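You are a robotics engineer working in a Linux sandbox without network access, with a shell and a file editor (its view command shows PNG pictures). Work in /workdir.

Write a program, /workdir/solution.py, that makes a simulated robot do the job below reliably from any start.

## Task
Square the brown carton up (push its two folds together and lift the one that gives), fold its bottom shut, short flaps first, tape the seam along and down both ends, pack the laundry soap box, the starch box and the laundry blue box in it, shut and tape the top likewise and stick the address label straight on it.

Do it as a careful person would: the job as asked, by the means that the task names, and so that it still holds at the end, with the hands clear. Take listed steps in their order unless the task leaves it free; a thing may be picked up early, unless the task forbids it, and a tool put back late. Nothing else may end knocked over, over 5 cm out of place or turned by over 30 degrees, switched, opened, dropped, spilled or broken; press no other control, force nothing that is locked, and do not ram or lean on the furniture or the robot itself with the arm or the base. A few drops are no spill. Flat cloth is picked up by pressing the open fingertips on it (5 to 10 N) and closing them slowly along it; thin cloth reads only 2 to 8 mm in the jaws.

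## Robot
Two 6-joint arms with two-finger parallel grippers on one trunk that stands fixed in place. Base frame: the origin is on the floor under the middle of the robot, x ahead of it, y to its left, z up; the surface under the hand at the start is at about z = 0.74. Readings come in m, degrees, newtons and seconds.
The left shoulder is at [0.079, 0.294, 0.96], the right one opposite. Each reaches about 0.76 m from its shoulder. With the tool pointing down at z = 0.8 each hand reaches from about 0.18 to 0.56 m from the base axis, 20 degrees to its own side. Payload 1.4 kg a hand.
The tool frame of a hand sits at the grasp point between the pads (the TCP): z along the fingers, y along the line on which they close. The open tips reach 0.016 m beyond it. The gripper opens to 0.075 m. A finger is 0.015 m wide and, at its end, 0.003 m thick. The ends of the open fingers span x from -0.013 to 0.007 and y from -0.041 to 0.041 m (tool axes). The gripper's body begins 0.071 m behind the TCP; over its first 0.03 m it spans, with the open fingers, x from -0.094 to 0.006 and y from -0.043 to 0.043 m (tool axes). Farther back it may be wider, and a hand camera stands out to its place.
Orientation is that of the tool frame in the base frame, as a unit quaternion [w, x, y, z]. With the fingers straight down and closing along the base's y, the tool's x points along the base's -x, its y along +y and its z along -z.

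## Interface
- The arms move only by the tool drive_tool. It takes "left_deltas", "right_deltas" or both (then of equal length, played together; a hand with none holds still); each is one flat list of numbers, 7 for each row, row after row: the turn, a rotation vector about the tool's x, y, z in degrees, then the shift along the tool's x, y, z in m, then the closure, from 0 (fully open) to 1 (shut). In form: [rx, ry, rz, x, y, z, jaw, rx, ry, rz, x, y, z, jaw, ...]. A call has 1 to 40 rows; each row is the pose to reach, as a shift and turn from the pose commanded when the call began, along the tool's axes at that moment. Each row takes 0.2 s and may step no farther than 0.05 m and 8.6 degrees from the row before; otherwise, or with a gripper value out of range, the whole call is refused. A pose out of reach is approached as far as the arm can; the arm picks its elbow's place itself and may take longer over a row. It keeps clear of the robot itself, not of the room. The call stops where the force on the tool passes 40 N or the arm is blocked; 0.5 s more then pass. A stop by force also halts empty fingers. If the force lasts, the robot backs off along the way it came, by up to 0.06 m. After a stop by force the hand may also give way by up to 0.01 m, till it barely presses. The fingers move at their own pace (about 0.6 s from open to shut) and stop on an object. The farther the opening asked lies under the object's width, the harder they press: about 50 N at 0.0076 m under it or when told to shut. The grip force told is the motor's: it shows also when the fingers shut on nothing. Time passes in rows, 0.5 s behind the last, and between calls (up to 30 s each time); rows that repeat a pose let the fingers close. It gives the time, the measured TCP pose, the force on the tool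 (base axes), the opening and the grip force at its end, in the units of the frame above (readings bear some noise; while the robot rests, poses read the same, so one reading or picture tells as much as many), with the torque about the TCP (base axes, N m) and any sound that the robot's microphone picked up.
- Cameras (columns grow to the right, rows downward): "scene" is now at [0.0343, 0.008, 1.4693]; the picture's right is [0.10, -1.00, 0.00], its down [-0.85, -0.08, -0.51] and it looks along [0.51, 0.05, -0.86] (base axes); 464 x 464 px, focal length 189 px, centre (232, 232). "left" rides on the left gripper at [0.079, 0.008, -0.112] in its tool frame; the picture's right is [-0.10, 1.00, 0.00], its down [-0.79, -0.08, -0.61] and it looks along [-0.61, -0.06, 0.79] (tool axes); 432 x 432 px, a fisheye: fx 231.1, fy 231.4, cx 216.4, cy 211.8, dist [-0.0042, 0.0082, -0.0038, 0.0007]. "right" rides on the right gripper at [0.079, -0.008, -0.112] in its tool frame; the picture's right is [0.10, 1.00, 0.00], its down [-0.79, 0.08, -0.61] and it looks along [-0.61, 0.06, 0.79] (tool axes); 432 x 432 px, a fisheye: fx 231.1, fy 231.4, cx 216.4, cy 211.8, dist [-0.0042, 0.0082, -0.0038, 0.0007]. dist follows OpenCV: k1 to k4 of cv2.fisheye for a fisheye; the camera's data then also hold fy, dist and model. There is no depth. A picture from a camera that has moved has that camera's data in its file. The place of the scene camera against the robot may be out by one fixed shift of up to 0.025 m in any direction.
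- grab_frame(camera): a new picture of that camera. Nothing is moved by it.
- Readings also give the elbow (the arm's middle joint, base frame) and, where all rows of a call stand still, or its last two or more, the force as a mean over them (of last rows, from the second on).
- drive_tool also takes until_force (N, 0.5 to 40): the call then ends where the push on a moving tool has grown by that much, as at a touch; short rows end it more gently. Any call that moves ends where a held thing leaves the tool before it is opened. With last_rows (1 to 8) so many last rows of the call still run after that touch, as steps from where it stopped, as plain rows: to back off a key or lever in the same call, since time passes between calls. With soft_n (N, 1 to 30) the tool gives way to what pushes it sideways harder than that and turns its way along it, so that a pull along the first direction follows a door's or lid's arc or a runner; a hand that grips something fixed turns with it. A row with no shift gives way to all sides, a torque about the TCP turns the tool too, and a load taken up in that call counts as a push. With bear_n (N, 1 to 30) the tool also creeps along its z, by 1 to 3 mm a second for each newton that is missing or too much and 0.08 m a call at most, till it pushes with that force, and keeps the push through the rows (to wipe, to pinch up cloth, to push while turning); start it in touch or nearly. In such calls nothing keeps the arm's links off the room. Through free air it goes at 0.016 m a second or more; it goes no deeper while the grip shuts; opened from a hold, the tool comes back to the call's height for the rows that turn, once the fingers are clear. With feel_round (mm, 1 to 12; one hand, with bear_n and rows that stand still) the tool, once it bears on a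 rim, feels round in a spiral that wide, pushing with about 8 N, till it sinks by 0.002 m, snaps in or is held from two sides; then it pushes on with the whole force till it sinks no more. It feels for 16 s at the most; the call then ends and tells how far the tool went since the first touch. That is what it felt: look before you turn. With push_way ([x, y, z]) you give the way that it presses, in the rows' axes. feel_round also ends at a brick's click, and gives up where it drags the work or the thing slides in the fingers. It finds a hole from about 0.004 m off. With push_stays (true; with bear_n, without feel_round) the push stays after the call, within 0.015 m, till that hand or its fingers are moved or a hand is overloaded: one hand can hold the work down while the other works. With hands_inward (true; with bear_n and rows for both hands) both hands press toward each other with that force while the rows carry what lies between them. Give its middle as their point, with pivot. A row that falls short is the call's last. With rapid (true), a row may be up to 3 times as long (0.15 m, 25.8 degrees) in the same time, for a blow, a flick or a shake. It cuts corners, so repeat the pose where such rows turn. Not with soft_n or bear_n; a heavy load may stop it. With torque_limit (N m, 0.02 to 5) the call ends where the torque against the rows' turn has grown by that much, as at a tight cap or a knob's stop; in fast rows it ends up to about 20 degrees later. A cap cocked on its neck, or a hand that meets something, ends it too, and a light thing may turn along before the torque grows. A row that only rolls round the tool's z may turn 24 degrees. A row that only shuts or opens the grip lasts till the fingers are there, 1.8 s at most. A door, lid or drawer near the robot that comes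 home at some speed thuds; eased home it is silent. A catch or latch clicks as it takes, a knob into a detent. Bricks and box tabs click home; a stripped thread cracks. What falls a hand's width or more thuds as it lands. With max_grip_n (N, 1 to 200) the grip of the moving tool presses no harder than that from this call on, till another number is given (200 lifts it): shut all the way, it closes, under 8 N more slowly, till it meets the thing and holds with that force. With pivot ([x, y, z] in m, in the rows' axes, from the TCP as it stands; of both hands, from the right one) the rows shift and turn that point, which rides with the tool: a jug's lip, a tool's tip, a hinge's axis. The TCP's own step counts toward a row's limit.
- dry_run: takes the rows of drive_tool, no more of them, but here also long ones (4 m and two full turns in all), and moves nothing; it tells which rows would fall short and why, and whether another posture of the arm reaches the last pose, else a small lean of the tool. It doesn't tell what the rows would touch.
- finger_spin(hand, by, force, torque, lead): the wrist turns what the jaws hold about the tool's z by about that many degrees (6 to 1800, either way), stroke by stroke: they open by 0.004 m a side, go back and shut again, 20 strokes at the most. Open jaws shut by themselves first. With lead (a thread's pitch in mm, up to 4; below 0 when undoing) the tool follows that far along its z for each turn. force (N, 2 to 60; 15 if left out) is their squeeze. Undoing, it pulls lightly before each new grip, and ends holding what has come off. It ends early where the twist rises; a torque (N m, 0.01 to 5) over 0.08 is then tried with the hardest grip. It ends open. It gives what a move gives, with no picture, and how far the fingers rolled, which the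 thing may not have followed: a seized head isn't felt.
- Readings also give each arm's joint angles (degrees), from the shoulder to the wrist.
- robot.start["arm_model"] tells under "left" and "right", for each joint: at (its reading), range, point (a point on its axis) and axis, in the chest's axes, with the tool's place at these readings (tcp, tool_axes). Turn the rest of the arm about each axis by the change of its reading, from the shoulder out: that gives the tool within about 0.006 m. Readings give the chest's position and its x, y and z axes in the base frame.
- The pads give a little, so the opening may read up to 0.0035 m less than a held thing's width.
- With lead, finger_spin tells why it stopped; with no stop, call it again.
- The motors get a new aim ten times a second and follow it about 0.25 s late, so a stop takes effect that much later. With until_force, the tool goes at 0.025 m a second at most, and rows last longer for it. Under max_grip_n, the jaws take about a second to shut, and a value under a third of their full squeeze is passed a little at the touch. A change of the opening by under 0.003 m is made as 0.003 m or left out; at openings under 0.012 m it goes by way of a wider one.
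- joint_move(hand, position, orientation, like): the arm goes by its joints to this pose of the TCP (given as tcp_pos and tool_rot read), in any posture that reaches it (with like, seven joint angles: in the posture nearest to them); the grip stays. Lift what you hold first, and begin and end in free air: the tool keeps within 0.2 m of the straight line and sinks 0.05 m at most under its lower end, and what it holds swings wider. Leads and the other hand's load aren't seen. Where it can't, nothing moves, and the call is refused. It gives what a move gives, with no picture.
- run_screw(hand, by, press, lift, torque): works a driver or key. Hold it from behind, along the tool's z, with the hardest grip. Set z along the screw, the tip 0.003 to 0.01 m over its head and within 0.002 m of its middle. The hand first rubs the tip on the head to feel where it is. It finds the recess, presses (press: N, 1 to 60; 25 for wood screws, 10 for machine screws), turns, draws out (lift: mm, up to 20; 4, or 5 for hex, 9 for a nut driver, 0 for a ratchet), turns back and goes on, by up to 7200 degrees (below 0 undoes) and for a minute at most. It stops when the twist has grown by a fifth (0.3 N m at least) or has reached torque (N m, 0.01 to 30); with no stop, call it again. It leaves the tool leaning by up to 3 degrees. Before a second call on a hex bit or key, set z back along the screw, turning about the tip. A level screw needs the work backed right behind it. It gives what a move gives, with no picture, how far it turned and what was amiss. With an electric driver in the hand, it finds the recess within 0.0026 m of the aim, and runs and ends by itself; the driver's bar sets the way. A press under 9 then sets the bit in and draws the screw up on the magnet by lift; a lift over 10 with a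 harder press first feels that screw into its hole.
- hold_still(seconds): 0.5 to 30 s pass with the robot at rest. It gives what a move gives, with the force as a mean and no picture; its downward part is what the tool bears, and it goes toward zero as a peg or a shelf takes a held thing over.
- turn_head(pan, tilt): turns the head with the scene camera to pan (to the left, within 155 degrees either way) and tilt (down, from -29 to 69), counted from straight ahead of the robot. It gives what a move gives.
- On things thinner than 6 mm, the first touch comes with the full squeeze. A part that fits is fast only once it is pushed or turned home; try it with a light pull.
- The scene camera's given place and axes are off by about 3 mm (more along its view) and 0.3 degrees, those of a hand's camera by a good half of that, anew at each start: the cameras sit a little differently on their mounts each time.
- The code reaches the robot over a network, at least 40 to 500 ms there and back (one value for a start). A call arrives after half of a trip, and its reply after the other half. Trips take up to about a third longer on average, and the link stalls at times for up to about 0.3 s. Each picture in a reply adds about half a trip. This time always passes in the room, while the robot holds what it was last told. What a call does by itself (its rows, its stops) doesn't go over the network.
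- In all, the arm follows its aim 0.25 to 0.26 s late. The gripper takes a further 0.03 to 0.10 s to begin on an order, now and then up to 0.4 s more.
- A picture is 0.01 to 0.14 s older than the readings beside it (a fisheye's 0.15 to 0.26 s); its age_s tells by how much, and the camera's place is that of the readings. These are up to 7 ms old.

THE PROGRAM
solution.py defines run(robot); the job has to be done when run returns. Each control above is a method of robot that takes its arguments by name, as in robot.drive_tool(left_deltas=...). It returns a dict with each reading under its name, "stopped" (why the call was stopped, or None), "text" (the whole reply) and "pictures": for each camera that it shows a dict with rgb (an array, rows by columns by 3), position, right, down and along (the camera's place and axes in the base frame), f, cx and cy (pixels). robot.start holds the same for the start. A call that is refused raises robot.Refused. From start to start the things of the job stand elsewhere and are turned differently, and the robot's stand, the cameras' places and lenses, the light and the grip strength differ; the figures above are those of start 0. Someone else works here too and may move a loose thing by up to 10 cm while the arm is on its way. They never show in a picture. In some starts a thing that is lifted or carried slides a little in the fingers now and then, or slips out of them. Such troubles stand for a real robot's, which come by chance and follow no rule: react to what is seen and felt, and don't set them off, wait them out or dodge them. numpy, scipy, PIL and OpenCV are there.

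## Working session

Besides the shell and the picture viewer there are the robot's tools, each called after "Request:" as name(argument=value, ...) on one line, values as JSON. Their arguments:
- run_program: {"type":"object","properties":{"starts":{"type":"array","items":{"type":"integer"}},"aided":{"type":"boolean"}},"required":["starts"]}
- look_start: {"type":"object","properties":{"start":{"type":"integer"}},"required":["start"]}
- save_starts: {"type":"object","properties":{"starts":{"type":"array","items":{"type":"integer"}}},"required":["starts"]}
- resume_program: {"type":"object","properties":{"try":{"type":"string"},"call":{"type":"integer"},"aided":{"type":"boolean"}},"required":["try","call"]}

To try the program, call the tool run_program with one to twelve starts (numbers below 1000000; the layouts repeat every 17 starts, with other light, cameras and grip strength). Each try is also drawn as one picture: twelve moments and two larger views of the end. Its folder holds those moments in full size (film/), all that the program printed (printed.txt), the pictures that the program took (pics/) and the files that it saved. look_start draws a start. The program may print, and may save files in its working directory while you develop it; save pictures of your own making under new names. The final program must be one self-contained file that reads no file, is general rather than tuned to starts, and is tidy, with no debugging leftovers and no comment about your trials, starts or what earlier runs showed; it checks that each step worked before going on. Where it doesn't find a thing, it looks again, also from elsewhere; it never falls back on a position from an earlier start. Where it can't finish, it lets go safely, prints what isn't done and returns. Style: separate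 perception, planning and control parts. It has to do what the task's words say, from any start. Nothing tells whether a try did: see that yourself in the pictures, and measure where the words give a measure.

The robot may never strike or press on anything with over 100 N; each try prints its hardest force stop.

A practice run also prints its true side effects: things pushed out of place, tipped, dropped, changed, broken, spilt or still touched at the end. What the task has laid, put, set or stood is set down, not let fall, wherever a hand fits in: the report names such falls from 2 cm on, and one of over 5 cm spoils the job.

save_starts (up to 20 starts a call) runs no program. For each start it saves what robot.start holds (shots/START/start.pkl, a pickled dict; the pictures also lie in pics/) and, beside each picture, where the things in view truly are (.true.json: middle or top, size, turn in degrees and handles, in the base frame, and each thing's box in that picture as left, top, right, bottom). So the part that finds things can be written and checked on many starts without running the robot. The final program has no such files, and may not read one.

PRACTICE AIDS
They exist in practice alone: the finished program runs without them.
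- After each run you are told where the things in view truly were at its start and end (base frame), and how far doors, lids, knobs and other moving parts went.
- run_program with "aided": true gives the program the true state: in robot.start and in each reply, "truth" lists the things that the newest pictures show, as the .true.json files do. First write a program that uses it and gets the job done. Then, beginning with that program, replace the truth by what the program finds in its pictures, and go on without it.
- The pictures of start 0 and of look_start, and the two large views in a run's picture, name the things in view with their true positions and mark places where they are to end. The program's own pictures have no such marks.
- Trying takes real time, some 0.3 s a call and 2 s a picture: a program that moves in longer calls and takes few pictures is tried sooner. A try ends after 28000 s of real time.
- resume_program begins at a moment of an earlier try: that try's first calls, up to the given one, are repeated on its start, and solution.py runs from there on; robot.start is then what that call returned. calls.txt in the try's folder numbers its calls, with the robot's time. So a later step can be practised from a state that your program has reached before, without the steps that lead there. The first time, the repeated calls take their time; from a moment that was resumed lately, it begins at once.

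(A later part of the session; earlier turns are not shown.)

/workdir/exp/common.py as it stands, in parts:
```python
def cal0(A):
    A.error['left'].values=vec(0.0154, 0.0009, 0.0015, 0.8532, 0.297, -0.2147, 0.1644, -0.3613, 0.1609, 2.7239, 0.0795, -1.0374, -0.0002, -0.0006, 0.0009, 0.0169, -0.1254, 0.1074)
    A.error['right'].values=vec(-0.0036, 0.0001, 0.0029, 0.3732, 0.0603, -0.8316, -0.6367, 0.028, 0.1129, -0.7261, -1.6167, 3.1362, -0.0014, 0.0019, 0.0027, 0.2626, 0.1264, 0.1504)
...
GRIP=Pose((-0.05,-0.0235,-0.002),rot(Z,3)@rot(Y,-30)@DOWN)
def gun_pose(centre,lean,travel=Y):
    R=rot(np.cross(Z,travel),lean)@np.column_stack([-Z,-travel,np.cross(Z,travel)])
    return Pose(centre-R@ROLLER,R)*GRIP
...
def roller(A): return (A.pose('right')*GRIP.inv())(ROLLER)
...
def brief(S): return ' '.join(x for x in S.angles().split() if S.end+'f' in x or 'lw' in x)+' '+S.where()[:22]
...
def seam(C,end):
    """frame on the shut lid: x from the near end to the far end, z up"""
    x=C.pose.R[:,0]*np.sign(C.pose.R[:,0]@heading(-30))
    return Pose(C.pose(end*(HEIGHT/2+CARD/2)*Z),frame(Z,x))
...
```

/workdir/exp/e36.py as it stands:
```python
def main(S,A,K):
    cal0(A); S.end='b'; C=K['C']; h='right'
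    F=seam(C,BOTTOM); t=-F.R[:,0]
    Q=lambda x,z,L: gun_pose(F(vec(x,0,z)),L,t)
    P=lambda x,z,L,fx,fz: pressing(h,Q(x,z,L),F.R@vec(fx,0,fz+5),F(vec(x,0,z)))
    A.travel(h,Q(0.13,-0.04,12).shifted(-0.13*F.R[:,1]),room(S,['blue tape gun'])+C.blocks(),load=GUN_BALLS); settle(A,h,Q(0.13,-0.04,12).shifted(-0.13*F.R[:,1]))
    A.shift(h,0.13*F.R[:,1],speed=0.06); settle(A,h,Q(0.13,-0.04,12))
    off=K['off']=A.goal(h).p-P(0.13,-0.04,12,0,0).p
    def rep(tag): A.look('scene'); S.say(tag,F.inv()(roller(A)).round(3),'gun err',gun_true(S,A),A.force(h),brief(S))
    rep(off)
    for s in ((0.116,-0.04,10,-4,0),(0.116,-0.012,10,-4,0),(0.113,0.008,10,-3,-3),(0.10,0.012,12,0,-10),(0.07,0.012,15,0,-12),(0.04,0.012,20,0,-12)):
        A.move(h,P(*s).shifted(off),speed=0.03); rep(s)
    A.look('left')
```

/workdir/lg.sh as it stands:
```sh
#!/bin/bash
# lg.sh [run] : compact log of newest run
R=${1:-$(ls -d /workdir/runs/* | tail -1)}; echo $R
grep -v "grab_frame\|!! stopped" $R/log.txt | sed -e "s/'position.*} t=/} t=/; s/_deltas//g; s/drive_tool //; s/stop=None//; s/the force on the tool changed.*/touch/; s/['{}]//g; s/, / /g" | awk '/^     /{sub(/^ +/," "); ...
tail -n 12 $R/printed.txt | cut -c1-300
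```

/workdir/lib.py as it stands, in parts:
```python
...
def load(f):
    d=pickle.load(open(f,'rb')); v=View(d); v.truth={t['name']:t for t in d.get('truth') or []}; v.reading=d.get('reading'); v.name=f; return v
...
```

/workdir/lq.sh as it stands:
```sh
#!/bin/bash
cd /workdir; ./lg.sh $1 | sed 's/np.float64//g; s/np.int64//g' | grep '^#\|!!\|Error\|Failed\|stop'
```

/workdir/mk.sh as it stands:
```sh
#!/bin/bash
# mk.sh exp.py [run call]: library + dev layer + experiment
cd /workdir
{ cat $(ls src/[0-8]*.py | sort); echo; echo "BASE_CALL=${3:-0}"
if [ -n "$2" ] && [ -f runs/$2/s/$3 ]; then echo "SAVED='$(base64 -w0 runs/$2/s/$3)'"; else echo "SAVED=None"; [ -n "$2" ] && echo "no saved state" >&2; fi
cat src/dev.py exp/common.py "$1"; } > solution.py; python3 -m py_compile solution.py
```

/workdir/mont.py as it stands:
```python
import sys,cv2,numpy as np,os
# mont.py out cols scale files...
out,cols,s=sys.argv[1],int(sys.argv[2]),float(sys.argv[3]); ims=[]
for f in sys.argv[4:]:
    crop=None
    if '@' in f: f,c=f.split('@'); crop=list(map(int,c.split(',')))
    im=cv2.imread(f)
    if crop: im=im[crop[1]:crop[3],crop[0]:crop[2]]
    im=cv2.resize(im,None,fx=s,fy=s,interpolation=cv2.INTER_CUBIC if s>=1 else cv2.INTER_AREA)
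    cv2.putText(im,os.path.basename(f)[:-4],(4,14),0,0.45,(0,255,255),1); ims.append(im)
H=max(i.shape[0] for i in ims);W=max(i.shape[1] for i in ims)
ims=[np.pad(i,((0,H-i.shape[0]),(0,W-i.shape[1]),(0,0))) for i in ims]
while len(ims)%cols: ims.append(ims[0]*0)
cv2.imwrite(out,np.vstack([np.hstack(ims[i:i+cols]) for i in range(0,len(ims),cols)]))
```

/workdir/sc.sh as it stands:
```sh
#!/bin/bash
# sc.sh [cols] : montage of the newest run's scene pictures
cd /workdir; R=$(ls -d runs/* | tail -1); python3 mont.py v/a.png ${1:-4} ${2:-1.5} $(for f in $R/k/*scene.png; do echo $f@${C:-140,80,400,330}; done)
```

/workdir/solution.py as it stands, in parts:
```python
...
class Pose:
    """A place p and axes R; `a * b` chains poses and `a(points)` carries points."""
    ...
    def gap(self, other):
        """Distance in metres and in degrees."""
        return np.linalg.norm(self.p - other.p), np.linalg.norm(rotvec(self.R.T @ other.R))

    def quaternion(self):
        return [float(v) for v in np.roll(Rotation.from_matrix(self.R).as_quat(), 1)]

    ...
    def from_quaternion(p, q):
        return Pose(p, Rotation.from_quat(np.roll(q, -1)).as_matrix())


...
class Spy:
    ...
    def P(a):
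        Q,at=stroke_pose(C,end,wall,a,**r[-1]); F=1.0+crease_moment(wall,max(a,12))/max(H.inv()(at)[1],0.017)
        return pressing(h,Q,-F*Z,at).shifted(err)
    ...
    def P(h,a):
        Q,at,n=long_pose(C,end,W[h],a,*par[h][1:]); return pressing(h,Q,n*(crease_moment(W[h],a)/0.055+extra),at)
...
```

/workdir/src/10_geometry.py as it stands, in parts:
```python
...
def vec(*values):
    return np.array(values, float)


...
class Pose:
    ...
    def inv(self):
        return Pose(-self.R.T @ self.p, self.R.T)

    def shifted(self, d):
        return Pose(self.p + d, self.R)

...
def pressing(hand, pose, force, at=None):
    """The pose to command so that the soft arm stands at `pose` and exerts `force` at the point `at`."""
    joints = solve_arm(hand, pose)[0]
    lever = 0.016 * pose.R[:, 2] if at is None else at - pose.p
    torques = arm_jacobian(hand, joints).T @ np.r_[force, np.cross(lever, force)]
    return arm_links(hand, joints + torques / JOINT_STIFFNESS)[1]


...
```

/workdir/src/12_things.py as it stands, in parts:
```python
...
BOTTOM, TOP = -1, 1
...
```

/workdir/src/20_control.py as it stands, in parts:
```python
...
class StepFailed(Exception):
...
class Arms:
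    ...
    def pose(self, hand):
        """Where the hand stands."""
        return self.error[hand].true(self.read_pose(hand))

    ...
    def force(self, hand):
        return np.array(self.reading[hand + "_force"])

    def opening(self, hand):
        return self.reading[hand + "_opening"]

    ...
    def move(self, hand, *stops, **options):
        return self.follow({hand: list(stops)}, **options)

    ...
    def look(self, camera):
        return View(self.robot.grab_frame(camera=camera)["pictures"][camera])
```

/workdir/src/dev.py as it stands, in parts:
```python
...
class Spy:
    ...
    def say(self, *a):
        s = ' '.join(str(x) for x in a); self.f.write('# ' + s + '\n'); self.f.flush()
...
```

```bash
cd /workdir; cat > fake.py <<'E'
"""kinematic dry run of solution.py: fake.py RUN CALL"""
import sys,glob,pickle,os,runpy,traceback,numpy as np
run,call=sys.argv[1],int(sys.argv[2])
fs=[f for f in sorted(glob.glob(f'/workdir/runs/{run}/k/*.pkl')) if int(os.path.basename(f)[:3])<=call]
pic=pickle.load(open(fs[-1],'rb')); truth={}
for f in fs:
    for t in pickle.load(open(f,'rb')).get('truth') or []: truth[t['name']]=t
os.makedirs('/tmp/fake',exist_ok=True); os.chdir('/tmp/fake')
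G=runpy.run_path('/workdir/solution.py'); Pose=G['Pose']
class R:
    class Refused(Exception): pass
    def __init__(s):
        s.start=dict(pic['reading'],truth=list(truth.values()),pictures={},text='',stopped=None); s.now=dict(s.start); s.n=0
        s.aim={h:Pose.from_quaternion(s.now[h+'_tcp_pos'],s.now[h+'_tool_rot']) for h in G['HANDS']}
    def drive_tool(s,**k):
        s.n+=1
        for h in G['HANDS']:
            if h+'_deltas' in k:
                rows=np.reshape(k[h+'_deltas'],(-1,7)); P=[s.aim[h]*Pose(r[3:6],G['from_rotvec'](r[:3])) for r in rows]
                m=G['reach_margin'](h,*P)
                if m<3: print('  call',s.n,h,'margin',round(m,1),G['solve_arm'](h,min(P,key=lambda p:G['reach_margin'](h,p)))[0].round())
                for a,b in zip([s.aim[h]]+P,P):
                    d=a.gap(b)
                    if d[0]>0.05 or d[1]>8.6: print('  call',s.n,'row too long',d)
                s.aim[h]=P[-1]; s.now[h+'_tcp_pos']=list(P[-1].p); s.now[h+'_tool_rot']=P[-1].quaternion(); s.now[h+'_opening']=max(0.075*(1-rows[-1,6]),0.003)
        return dict(s.now)
    def hold_still(s,**k): return dict(s.now)
    def turn_head(s,**k): return dict(s.now)
    def grab_frame(s,camera): return dict(s.now,pictures={camera:pic})
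try: G['run'](R())
except Exception: print(''.join(traceback.format_exc().splitlines(True)[-7:])[:900])
if len(sys.argv)>3: os.system("grep '^#' log.txt | cut -c1-200")
E
cat > go.sh <<'E'
#!/bin/bash
# go.sh exp RUN CALL [v]
cd /workdir; ./mk.sh exp/$1.py $2 $3 && python3 fake.py $2 $3 $4
E
chmod +x go.sh
sed -i 's/A.travel(h,Q(0.13,-0.04,12).shifted(-0.13\*F.R\[:,1\]).*/A.travel(h,Q(0.13,-0.04,14),room(S,["blue tape gun"])+C.blocks(),load=GUN_BALLS)/; s/A.shift(h,0.13\*F.R\[:,1\],speed=0.06); //' exp/e36.py; ./go.sh e36 046_start0 180 v
```

```text
# [ 0.0032 -0.0023 -0.0045] [ 0.13 -0.   -0.04] gun err [-0.138 -0.27  -0.11 ] [ 0.3  0.1 -5.9] bbf=90 fbf=90 lbf=90 rbf=90 [0.485, -0.087, 0.859]
# (0.116, -0.04, 10, -4, 0) [ 0.079  0.015 -0.041] gun err [-0.114 -0.28  -0.103] [ 0.3  0.1 -5.9] bbf=90 fbf=90 lbf=90 rbf=90 [0.485, -0.087, 0.859]
# (0.116, -0.012, 10, -4, 0) [ 0.08   0.015 -0.013] gun err [-0.115 -0.28  -0.131] [ 0.3  0.1 -5.9] bbf=90 fbf=90 lbf=90 rbf=90 [0.485, -0.087, 0.859]
# (0.113, 0.008, 10, -3, -3) [ 0.084  0.007 -0.003] gun err [-0.116 -0.276 -0.142] [ 0.3  0.1 -5.9] bbf=90 fbf=90 lbf=90 rbf=90 [0.485, -0.087, 0.859]
# (0.1, 0.012, 12, 0, -10) [ 0.089 -0.015 -0.02 ] gun err [-0.108 -0.268 -0.128] [ 0.3  0.1 -5.9] bbf=90 fbf=90 lbf=90 rbf=90 [0.485, -0.087, 0.859]
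# (0.07, 0.012, 15, 0, -12) [ 0.053 -0.02  -0.025] gun err [-0.068 -0.273 -0.123] [ 0.3  0.1 -5.9] bbf=90 fbf=90 lbf=90 rbf=90 [0.485, -0.087, 0.859]
# (0.04, 0.012, 20, 0, -12) [ 0.018 -0.02  -0.026] gun err [-0.024 -0.281 -0.125] [ 0.3  0.1 -5.9] bbf=90 fbf=90 lbf=90 rbf=90 [0.485, -0.087, 0.859]
```

Request:
resume_program(try="046_start0", call=180, aided=true)

```text
start 0: the program ran to its end; ended at 295 s after 16 calls; force stops 0; side effects: order carton back bottom is still touched; order carton front bottom is still touched; order gun is still touched; picture: runs/048_start0/film.png
truly, at the start (base frame, m): brown carton middle [0.445, -0.088, 0.742], turned -88.0 degrees; laundry soap box middle [0.358, 0.17, 0.755], turned -145.0 degrees; brown carton inside top [0.403, -0.09, 0.813], turned -88.0 degrees; starch box middle [0.535, 0.088, 0.758], turned -168.0 degrees; laundry blue box middle [0.346, 0.267, 0.757], turned 44.0 degrees; address label middle [0.499, 0.217, 0.815], turned -71.0 degrees; brown carton left bottom flap middle [0.364, -0.061, 0.748], turned to 0.0 degrees (shut 90.0, open 0.0); label feeder middle [0.523, 0.225, 0.777], turned -71.0 degrees; brown carton front bottom flap middle [0.361, -0.092, 0.742], turned to 0.0 degrees (shut 90.0, open 0.0); brown carton left wall middle [0.444, -0.058, 0.748], turned to 2.0 degrees (shut 90.0, open 0.0); brown carton back bottom flap middle [0.366, -0.231, 0.751], turned to 0.0 degrees (shut 90.0, open 0.0); brown carton back wall middle [0.45, -0.228, 0.751], turned to 178.0 degrees (shut 90.0, open 0.0); brown carton left top flap middle [0.524, -0.055, 0.748], turned to 0.0 degrees (shut 90.0, open 0.0); brown carton front top flap middle [0.529, -0.085, 0.742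], turned to 0.0 degrees (shut 90.0, open 0.0); brown carton back top flap middle [0.534, -0.225, 0.751], turned to 0.0 degrees (shut 90.0, open 0.0)
truly, at the end (base frame, m): brown carton middle [0.48, -0.09, 0.861], turned 166.0 degrees; laundry soap box middle [0.358, 0.17, 0.755], turned -145.0 degrees; brown carton inside top [0.461, -0.159, 0.904], turned 166.0 degrees; starch box middle [0.535, 0.088, 0.758], turned -168.0 degrees; laundry blue box middle [0.346, 0.267, 0.757], turned 44.0 degrees; address label middle [0.499, 0.217, 0.815], turned -71.0 degrees; brown carton right bottom flap middle [0.393, -0.144, 0.904], turned to 90.0 degrees (shut 90.0, open 0.0); brown carton back bottom flap middle [0.446, -0.193, 0.909], turned to 90.3 degrees (shut 90.0, open 0.0); brown carton front bottom flap middle [0.47, -0.124, 0.909], turned to 90.3 degrees (shut 90.0, open 0.0); blue tape gun middle [0.533, -0.188, 1.047], turned -27.0 degrees; brown carton right wall middle [0.36, -0.134, 0.859], turned to 87.2 degrees (shut 90.0, open 0.0); brown carton back wall middle [0.438, -0.228, 0.861], turned to 92.8 degrees (shut 90.0, open 0.0); brown carton right top flap middle [0.363, -0.134, 0.779], turned to 0.2 degrees (shut 90.0, open 0.0); brown carton back top flap middle [0.44, -0.228, 0.778], turned to 0.1 degrees (shut 90.0, open 0.0); brown carton front top flap middle [0.482, -0.092, 0.778], turned to 1.9 degrees (shut 90.0, open 0.0); leaflet middle [0.745, -0.131, 0.873], turned -93.0 degrees
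truly, parts that move: brown carton left bottom flap turns from 90 (shut) to 0 (open) degrees: 0 at the start, 0 to 0 on the way, 0 at the end; brown carton front bottom flap turns from 90 (shut) to 0 (open) degrees: 0 at the start, 0 to 90.4 on the way, 90.3 at the end; brown carton left wall turns from 90 (shut) to 0 (open) degrees: 2 at the start, 2 to 2 on the way, 2 at the end; brown carton back bottom flap turns from 90 (shut) to 0 (open) degrees: 0 at the start, 0 to 90.3 on the way, 90.3 at the end; brown carton back wall turns from 90 (shut) to 0 (open) degrees: 178 at the start, 92.8 to 178 on the way, 92.8 at the end; brown carton left top flap turns from 90 (shut) to 0 (open) degrees: 0 at the start, 0 to 0 on the way, 0 at the end; brown carton front top flap turns from 90 (shut) to 0 (open) degrees: 0 at the start, 0 to 1.9 on the way, 1.9 at the end; brown carton back top flap turns from 90 (shut) to 0 (open) degrees: 0 at the start, 0 to 0.9 on the way, 0.1 at the end
```

```bash
cd /workdir; ./lq.sh; R=$(ls -d runs/* | tail -1); ls $R/film;  C=200,110,340,270 ./sc.sh 4 2.6
```

```text
# [ 0.0048  0.0006 -0.0064] [ 0.132 -0.006 -0.039] gun err [-0.008  0.004  0.001] [-6.1  1.1 -5.1] bbf=90 fbf=90 rbf=90 [0.485 -0.087 0.859]
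184 right: 3 t=282.9  R p=[0.5745 -0.1636 1.0503] F=[-1.2 -0.7 -6.4] o=0.0217 !! heard: rip
# (0.116 -0.04 10 -4 0) [ 0.116 -0.    -0.046] gun err [-0.007  0.002  0.002] [-1.2 -0.7 -6.4] bbf=90 fbf=90 rbf=90 [0.485 -0.087 0.859]
# (0.116 -0.012 10 -4 0) [ 0.116 -0.001 -0.017] gun err [-0.006  0.003  0.001] [-1.6  0.1 -5.4] bbf=90 fbf=90 rbf=90 [0.485 -0.087 0.859]
# (0.113 0.008 10 -3 -3) [ 0.115 -0.004 -0.001] gun err [-0.007  0.004  0.002] [-1.   0.3 -4.7] bbf=90 fbf=90 rbf=90 [0.485 -0.087 0.859]
# (0.1 0.012 12 0 -10) [ 0.116 -0.025 -0.019] gun err [-0.008  0.004  0.001] [ 9.5 -1.7 -2.4] bbf=90 fbf=90 rbf=90 [0.485 -0.087 0.859]
# (0.07 0.012 15 0 -12) [ 0.11  -0.033 -0.017] gun err [-0.006  0.003  0.001] [ 3.8 -0.5 -5.6] bbf=90 fbf=90 rbf=90 [0.485 -0.087 0.859]
# (0.04 0.012 20 0 -12) [ 0.095 -0.042 -0.01 ] gun err [-0.006  0.002  0.001] [12.2 -3.3 -3.1] bbf=90 fbf=90 rbf=90 [0.48 -0.09 0.861] y
00_272s.png
01_281s.png
02_281s.png
03_283s.png
04_285s.png
05_287s.png
06_287s.png
07_289s.png
08_291s.png
09_294s.png
10_294s.png
11_295s.png
```

View /workdir/v/a.png

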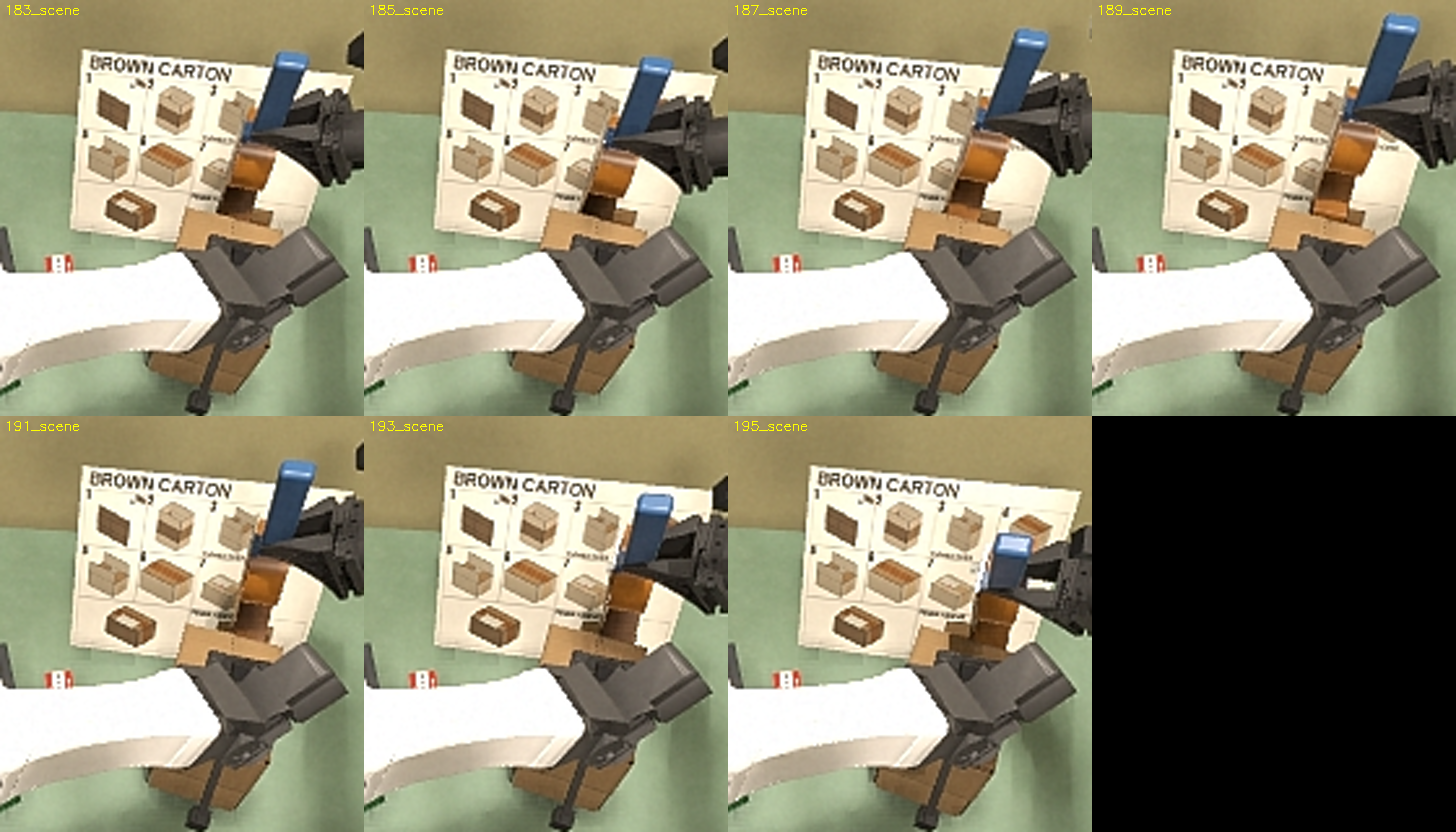

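```bash
cd /workdir; python3 - <<'E'
import cv2
a=cv2.imread('runs/048_start0/film.png'); print(a.shape); b=cv2.imread('runs/048_start0/film/07_289s.png'); print(b.shape)
cv2.imwrite('v/a.png',a[-int(a.shape[0]*0.45):])
E
```

```text
(1000, 1280, 3)
(400, 640, 3)
```

View /workdir/v/a.png

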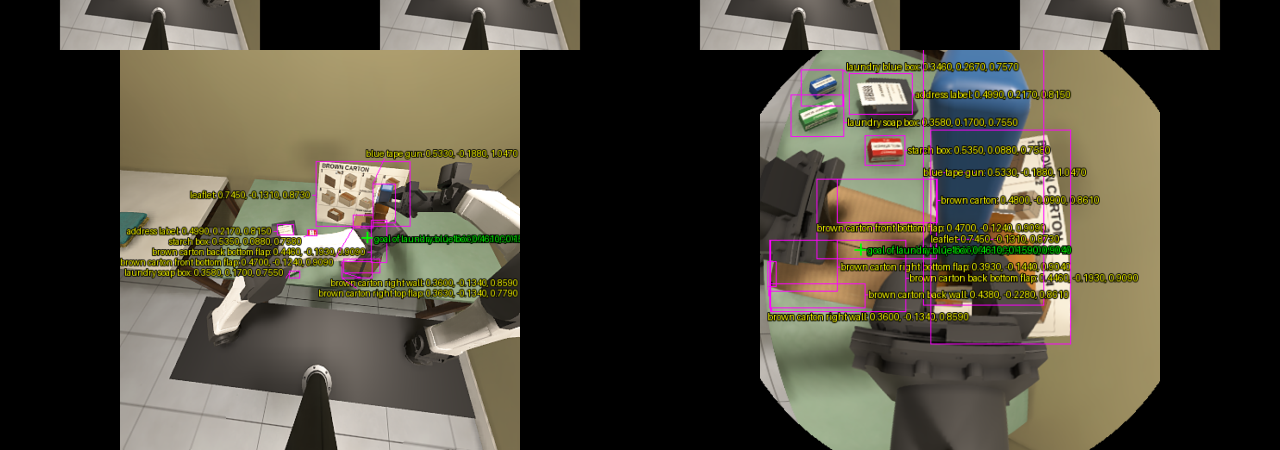

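```bash
cd /workdir; cat >> exp/common.py <<'E'
class Roll:
    def __init__(s,S,A,F,off=None):
        s.S,s.A,s.F=S,A,F; s.fix=0*Z if off is None else F.R.T@off
    def Q(s,x,z,L): return gun_pose(s.F(vec(x,0,z)),L,-s.F.R[:,0])
    def P(s,x,z,L,fx,fz): return pressing('right',s.Q(x,z,L),s.F.R@vec(fx,0,fz+5),s.F(vec(x,0,z))).shifted(s.F.R@s.fix)
    def go(s,*steps,speed=0.04):
        for x,z,L,fx,fz in steps:
            stop=s.A.move('right',s.P(x,z,L,fx,fz),speed=speed,spin=20)
            at=s.F.inv()(roller(s.A)); s.fix=s.fix+0.6*(vec(x,0,z)-at)*[fx==0,1,fz==0]
            G=s.F.R.T@(s.A.pose('right')*GRIP.inv()).R
            s.S.say((x,z,L,fx,fz),at.round(3),'L',int(np.degrees(np.arcsin(G[0,0]))),'axis',G[::2,2].round(2),(s.F.R.T@s.A.force('right')).round(),s.A.opening('right'),brief(s.S))
            if stop: raise StepFailed(stop)
E
cat > exp/e37.py <<'E'
def main(S,A,K):
    cal0(A); S.end='b'; C=K['C']; h='right'
    R=K['R']=Roll(S,A,seam(C,BOTTOM),K['off'])
    R.go((0.114,0.018,11,-1,0),(0.102,0.018,12,0,0),(0.09,0.016,13,0,0),(0.085,0.012,13,0,-5),(0.07,0.012,15,0,-8),(0.055,0.012,17,0,-10),(0.04,0.012,19,0,-10))
    A.look('scene'); A.look('left'); A.look('right')
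E
./go.sh e37 048_start0 189
```

```text
(no output)
```

Request:
resume_program(try="048_start0", call=189, aided=true)

```text
start 0: the program ran to its end; ended at 298 s after 10 calls; force stops 0; side effects: order carton back bottom is still touched; order carton front bottom is still touched; order gun is still touched; picture: runs/049_start0/film.png
truly, at the start (base frame, m): brown carton middle [0.445, -0.088, 0.742], turned -88.0 degrees; laundry soap box middle [0.358, 0.17, 0.755], turned -145.0 degrees; brown carton inside top [0.403, -0.09, 0.813], turned -88.0 degrees; starch box middle [0.535, 0.088, 0.758], turned -168.0 degrees; laundry blue box middle [0.346, 0.267, 0.757], turned 44.0 degrees; address label middle [0.499, 0.217, 0.815], turned -71.0 degrees; brown carton left bottom flap middle [0.364, -0.061, 0.748], turned to 0.0 degrees (shut 90.0, open 0.0); label feeder middle [0.523, 0.225, 0.777], turned -71.0 degrees; brown carton front bottom flap middle [0.361, -0.092, 0.742], turned to 0.0 degrees (shut 90.0, open 0.0); brown carton left wall middle [0.444, -0.058, 0.748], turned to 2.0 degrees (shut 90.0, open 0.0); brown carton back bottom flap middle [0.366, -0.231, 0.751], turned to 0.0 degrees (shut 90.0, open 0.0); brown carton back wall middle [0.45, -0.228, 0.751], turned to 178.0 degrees (shut 90.0, open 0.0); brown carton left top flap middle [0.524, -0.055, 0.748], turned to 0.0 degrees (shut 90.0, open 0.0); brown carton front top flap middle [0.529, -0.085, 0.742], turned to 0.0 degrees (shut 90.0, open 0.0); brown carton back top flap middle [0.534, -0.225, 0.751], turned to 0.0 degrees (shut 90.0, open 0.0)
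truly, at the end (base frame, m): brown carton middle [0.485, -0.086, 0.859], turned 169.0 degrees; laundry soap box middle [0.358, 0.17, 0.755], turned -145.0 degrees; starch box middle [0.535, 0.088, 0.758], turned -168.0 degrees; laundry blue box middle [0.346, 0.267, 0.757], turned 44.0 degrees; address label middle [0.499, 0.217, 0.815], turned -71.0 degrees; brown carton right bottom flap middle [0.403, -0.146, 0.903], turned to 90.2 degrees (shut 90.0, open 0.0); brown carton back bottom flap middle [0.459, -0.191, 0.907], turned to 90.3 degrees (shut 90.0, open 0.0); brown carton right wall middle [0.369, -0.138, 0.859], turned to 87.2 degrees (shut 90.0, open 0.0); blue tape gun middle [0.498, -0.158, 1.071], turned 4.0 degrees; brown carton front bottom flap middle [0.479, -0.122, 0.907], turned to 90.4 degrees (shut 90.0, open 0.0); brown carton back wall middle [0.452, -0.226, 0.859], turned to 92.8 degrees (shut 90.0, open 0.0); brown carton left bottom flap middle [0.534, -0.167, 0.903], turned to 90.1 degrees (shut 90.0, open 0.0); brown carton right top flap middle [0.369, -0.137, 0.779], turned to 0.2 degrees (shut 90.0, open 0.0); brown carton back top flap middle [0.452, -0.226, 0.775], turned to 0.7 degrees (shut 90.0, open 0.0); brown carton front top flap middle [0.485, -0.087, 0.775], turned to 1.0 degrees (shut 90.0, open 0.0); leaflet middle [0.745, -0.131, 0.873], turned -93.0 degrees
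truly, parts that move: brown carton left bottom flap turns from 90 (shut) to 0 (open) degrees: 0 at the start, 0 to 90.1 on the way, 90.1 at the end; brown carton front bottom flap turns from 90 (shut) to 0 (open) degrees: 0 at the start, 0 to 90.4 on the way, 90.4 at the end; brown carton left wall turns from 90 (shut) to 0 (open) degrees: 2 at the start, 2 to 2 on the way, 2 at the end; brown carton back bottom flap turns from 90 (shut) to 0 (open) degrees: 0 at the start, 0 to 90.3 on the way, 90.3 at the end; brown carton back wall turns from 90 (shut) to 0 (open) degrees: 178 at the start, 92.8 to 178 on the way, 92.8 at the end; brown carton left top flap turns from 90 (shut) to 0 (open) degrees: 0 at the start, 0 to 0 on the way, 0 at the end; brown carton front top flap turns from 90 (shut) to 0 (open) degrees: 0 at the start, 0 to 1 on the way, 1 at the end; brown carton back top flap turns from 90 (shut) to 0 (open) degrees: 0 at the start, 0 to 0.9 on the way, 0.7 at the end
```

```bash
cd /workdir; ./lq.sh; R=$(ls -d runs/* | tail -1); python3 mont.py v/a.png 3 1.2 $R/k/*.png
```

```text
# (0.114 0.018 11 -1 0) [0.111 0.001 0.012] L 9 axis [-0.   -0.01] [ 5. -1. -4.] 0.0217 bbf=90 fbf=90 rbf=90 [0.485 -0.087 0.859]
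# (0.102 0.018 12 0 0) [0.102 0.001 0.017] L 11 axis [-0.   -0.01] [ 6. -1. -1.] 0.0217 bbf=90 fbf=90 rbf=90 [0.485 -0.087 0.859]
# (0.09 0.016 13 0 0) [0.09  0.001 0.016] L 12 axis [-0.   -0.01] [ 5. -0. -2.] 0.0217 bbf=90 fbf=90 rbf=90 [0.485 -0.087 0.859]
# (0.085 0.012 13 0 -5) [ 0.088 -0.001  0.011] L 12 axis [-0.   -0.01] [ 3. -1.  3.] 0.0217 bbf=90 fbf=90 rbf=90 [0.485 -0.087 0.859]
# (0.07 0.012 15 0 -8) [0.079 0.    0.01 ] L 16 axis [ 0. -0.] [ 4. -0.  5.] 0.0217 bbf=90 fbf=90 rbf=90 [0.485 -0.086 0.859]
# (0.055 0.012 17 0 -10) [ 0.061 -0.001  0.009] L 18 axis [0. 0.] [3. 0. 6.] 0.0217 bbf=90 fbf=90 rbf=90 [0.485 -0.086 0.859]
# (0.04 0.012 19 0 -10) [ 0.042 -0.     0.009] L 20 axis [ 0.01 -0.  ] [3. 0. 5.] 0.0217 bbf=90 fbf=90 rbf=90 [0.485 -0.086 0.859]
```

View /workdir/v/a.png

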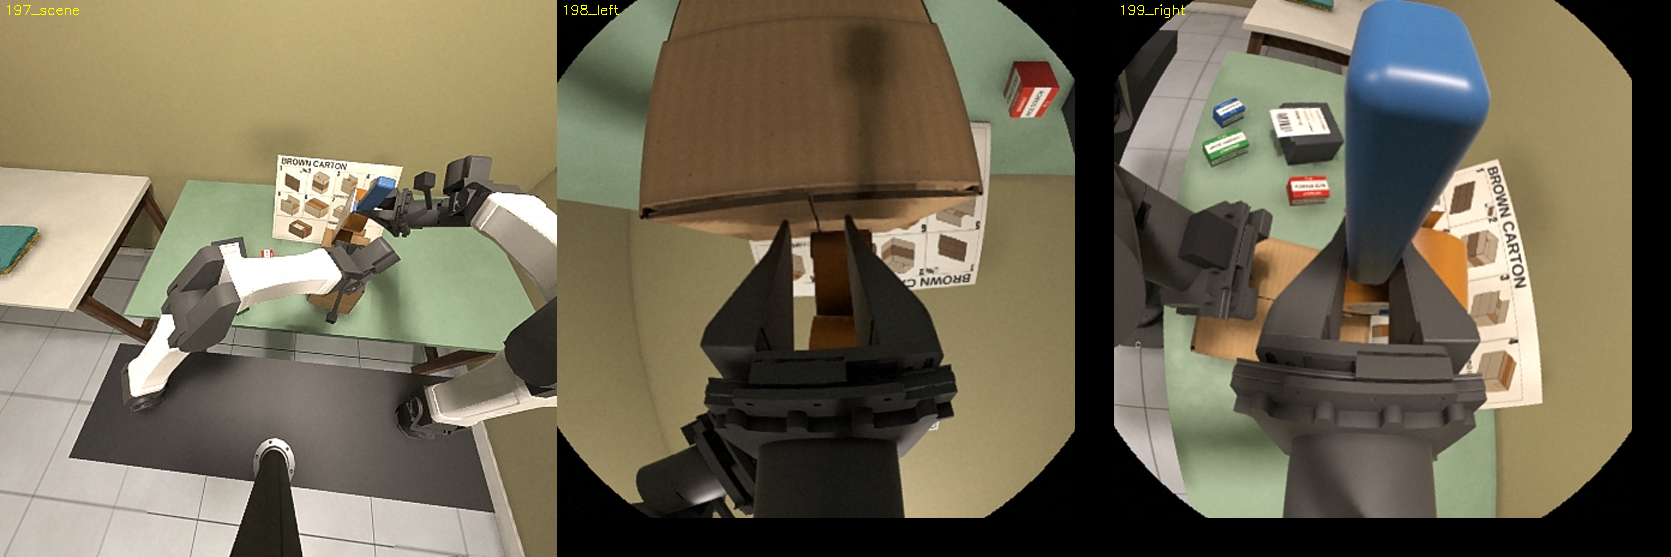

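```bash
cd /workdir; ls; ls exp src; cat go.sh mk.sh lg.sh lq.sh sc.sh; wc -l src/* exp/common.py
```

```text
__pycache__
armerr.pkl
chk.py
exp
fake.py
go.sh
kin_fit.py
lay.py
lg.sh
lib.py
lq.sh
mk.sh
mont.py
off.py
pics
runs
sc.sh
shots
solution.py
src
start0
t1.py
t10.py
t11.py
t12.py
t13.py
t14.py
t15.py
t16.py
t17.py
t18.py
t19.py
t2.py
t3.py
t4.py
t5.py
t6.py
t7.py
t8.py
t9.py
t_kin.py
up.py
v
z.py
exp:
common.py
common_old.py
e1.py
e10.py
e11.py
e12.py
e13.py
e14.py
e15.py
e16.py
e17.py
e18.py
e19.py
e2.py
e20.py
e21.py
e22.py
e23.py
e24.py
e25.py
e26.py
e27.py
e28.py
e29.py
e3.py
e30.py
e31.py
e32.py
e33.py
e34.py
e35.py
e36.py
e37.py
e4.py
e5.py
e6.py
e7.py
e8.py
e9.py

src:
10_geometry.py
12_things.py
15_view.py
20_control.py
30_planning.py
dev.py
#!/bin/bash
# go.sh exp RUN CALL [v]
cd /workdir; ./mk.sh exp/$1.py $2 $3 && python3 fake.py $2 $3 $4
#!/bin/bash
# mk.sh exp.py [run call]: library + dev layer + experiment
cd /workdir
{ cat $(ls src/[0-8]*.py | sort); echo; echo "BASE_CALL=${3:-0}"
if [ -n "$2" ] && [ -f runs/$2/s/$3 ]; then echo "SAVED='$(base64 -w0 runs/$2/s/$3)'"; else echo "SAVED=None"; [ -n "$2" ] && echo "no saved state" >&2; fi
cat src/dev.py exp/common.py "$1"; } > solution.py; python3 -m py_compile solution.py
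#!/bin/bash
# lg.sh [run] : compact log of newest run
R=${1:-$(ls -d /workdir/runs/* | tail -1)}; echo $R
grep -v "grab_frame\|!! stopped" $R/log.txt | sed -e "s/'position.*} t=/} t=/; s/_deltas//g; s/drive_tool //; s/stop=None//; s/the force on the tool changed.*/touch/; s/['{}]//g; s/, / /g" | awk '/^     /{sub(/^ +/," "); printf "%s",$0; next}{printf "\n%s",$0}END{print ""}' | cut -c1-${W:-260}
tail -n 12 $R/printed.txt | cut -c1-300
#!/bin/bash
cd /workdir; ./lg.sh $1 | sed 's/np.float64//g; s/np.int64//g' | grep '^#\|!!\|Error\|Failed\|stop'
#!/bin/bash
# sc.sh [cols] : montage of the newest run's scene pictures
cd /workdir; R=$(ls -d runs/* | tail -1); python3 mont.py v/a.png ${1:-4} ${2:-1.5} $(for f in $R/k/*scene.png; do echo $f@${C:-140,80,400,330}; done)
  205 src/10_geometry.py
   61 src/12_things.py
   44 src/15_view.py
  127 src/20_control.py
   77 src/30_planning.py
   63 src/dev.py
  326 exp/common.py
  903 total
```

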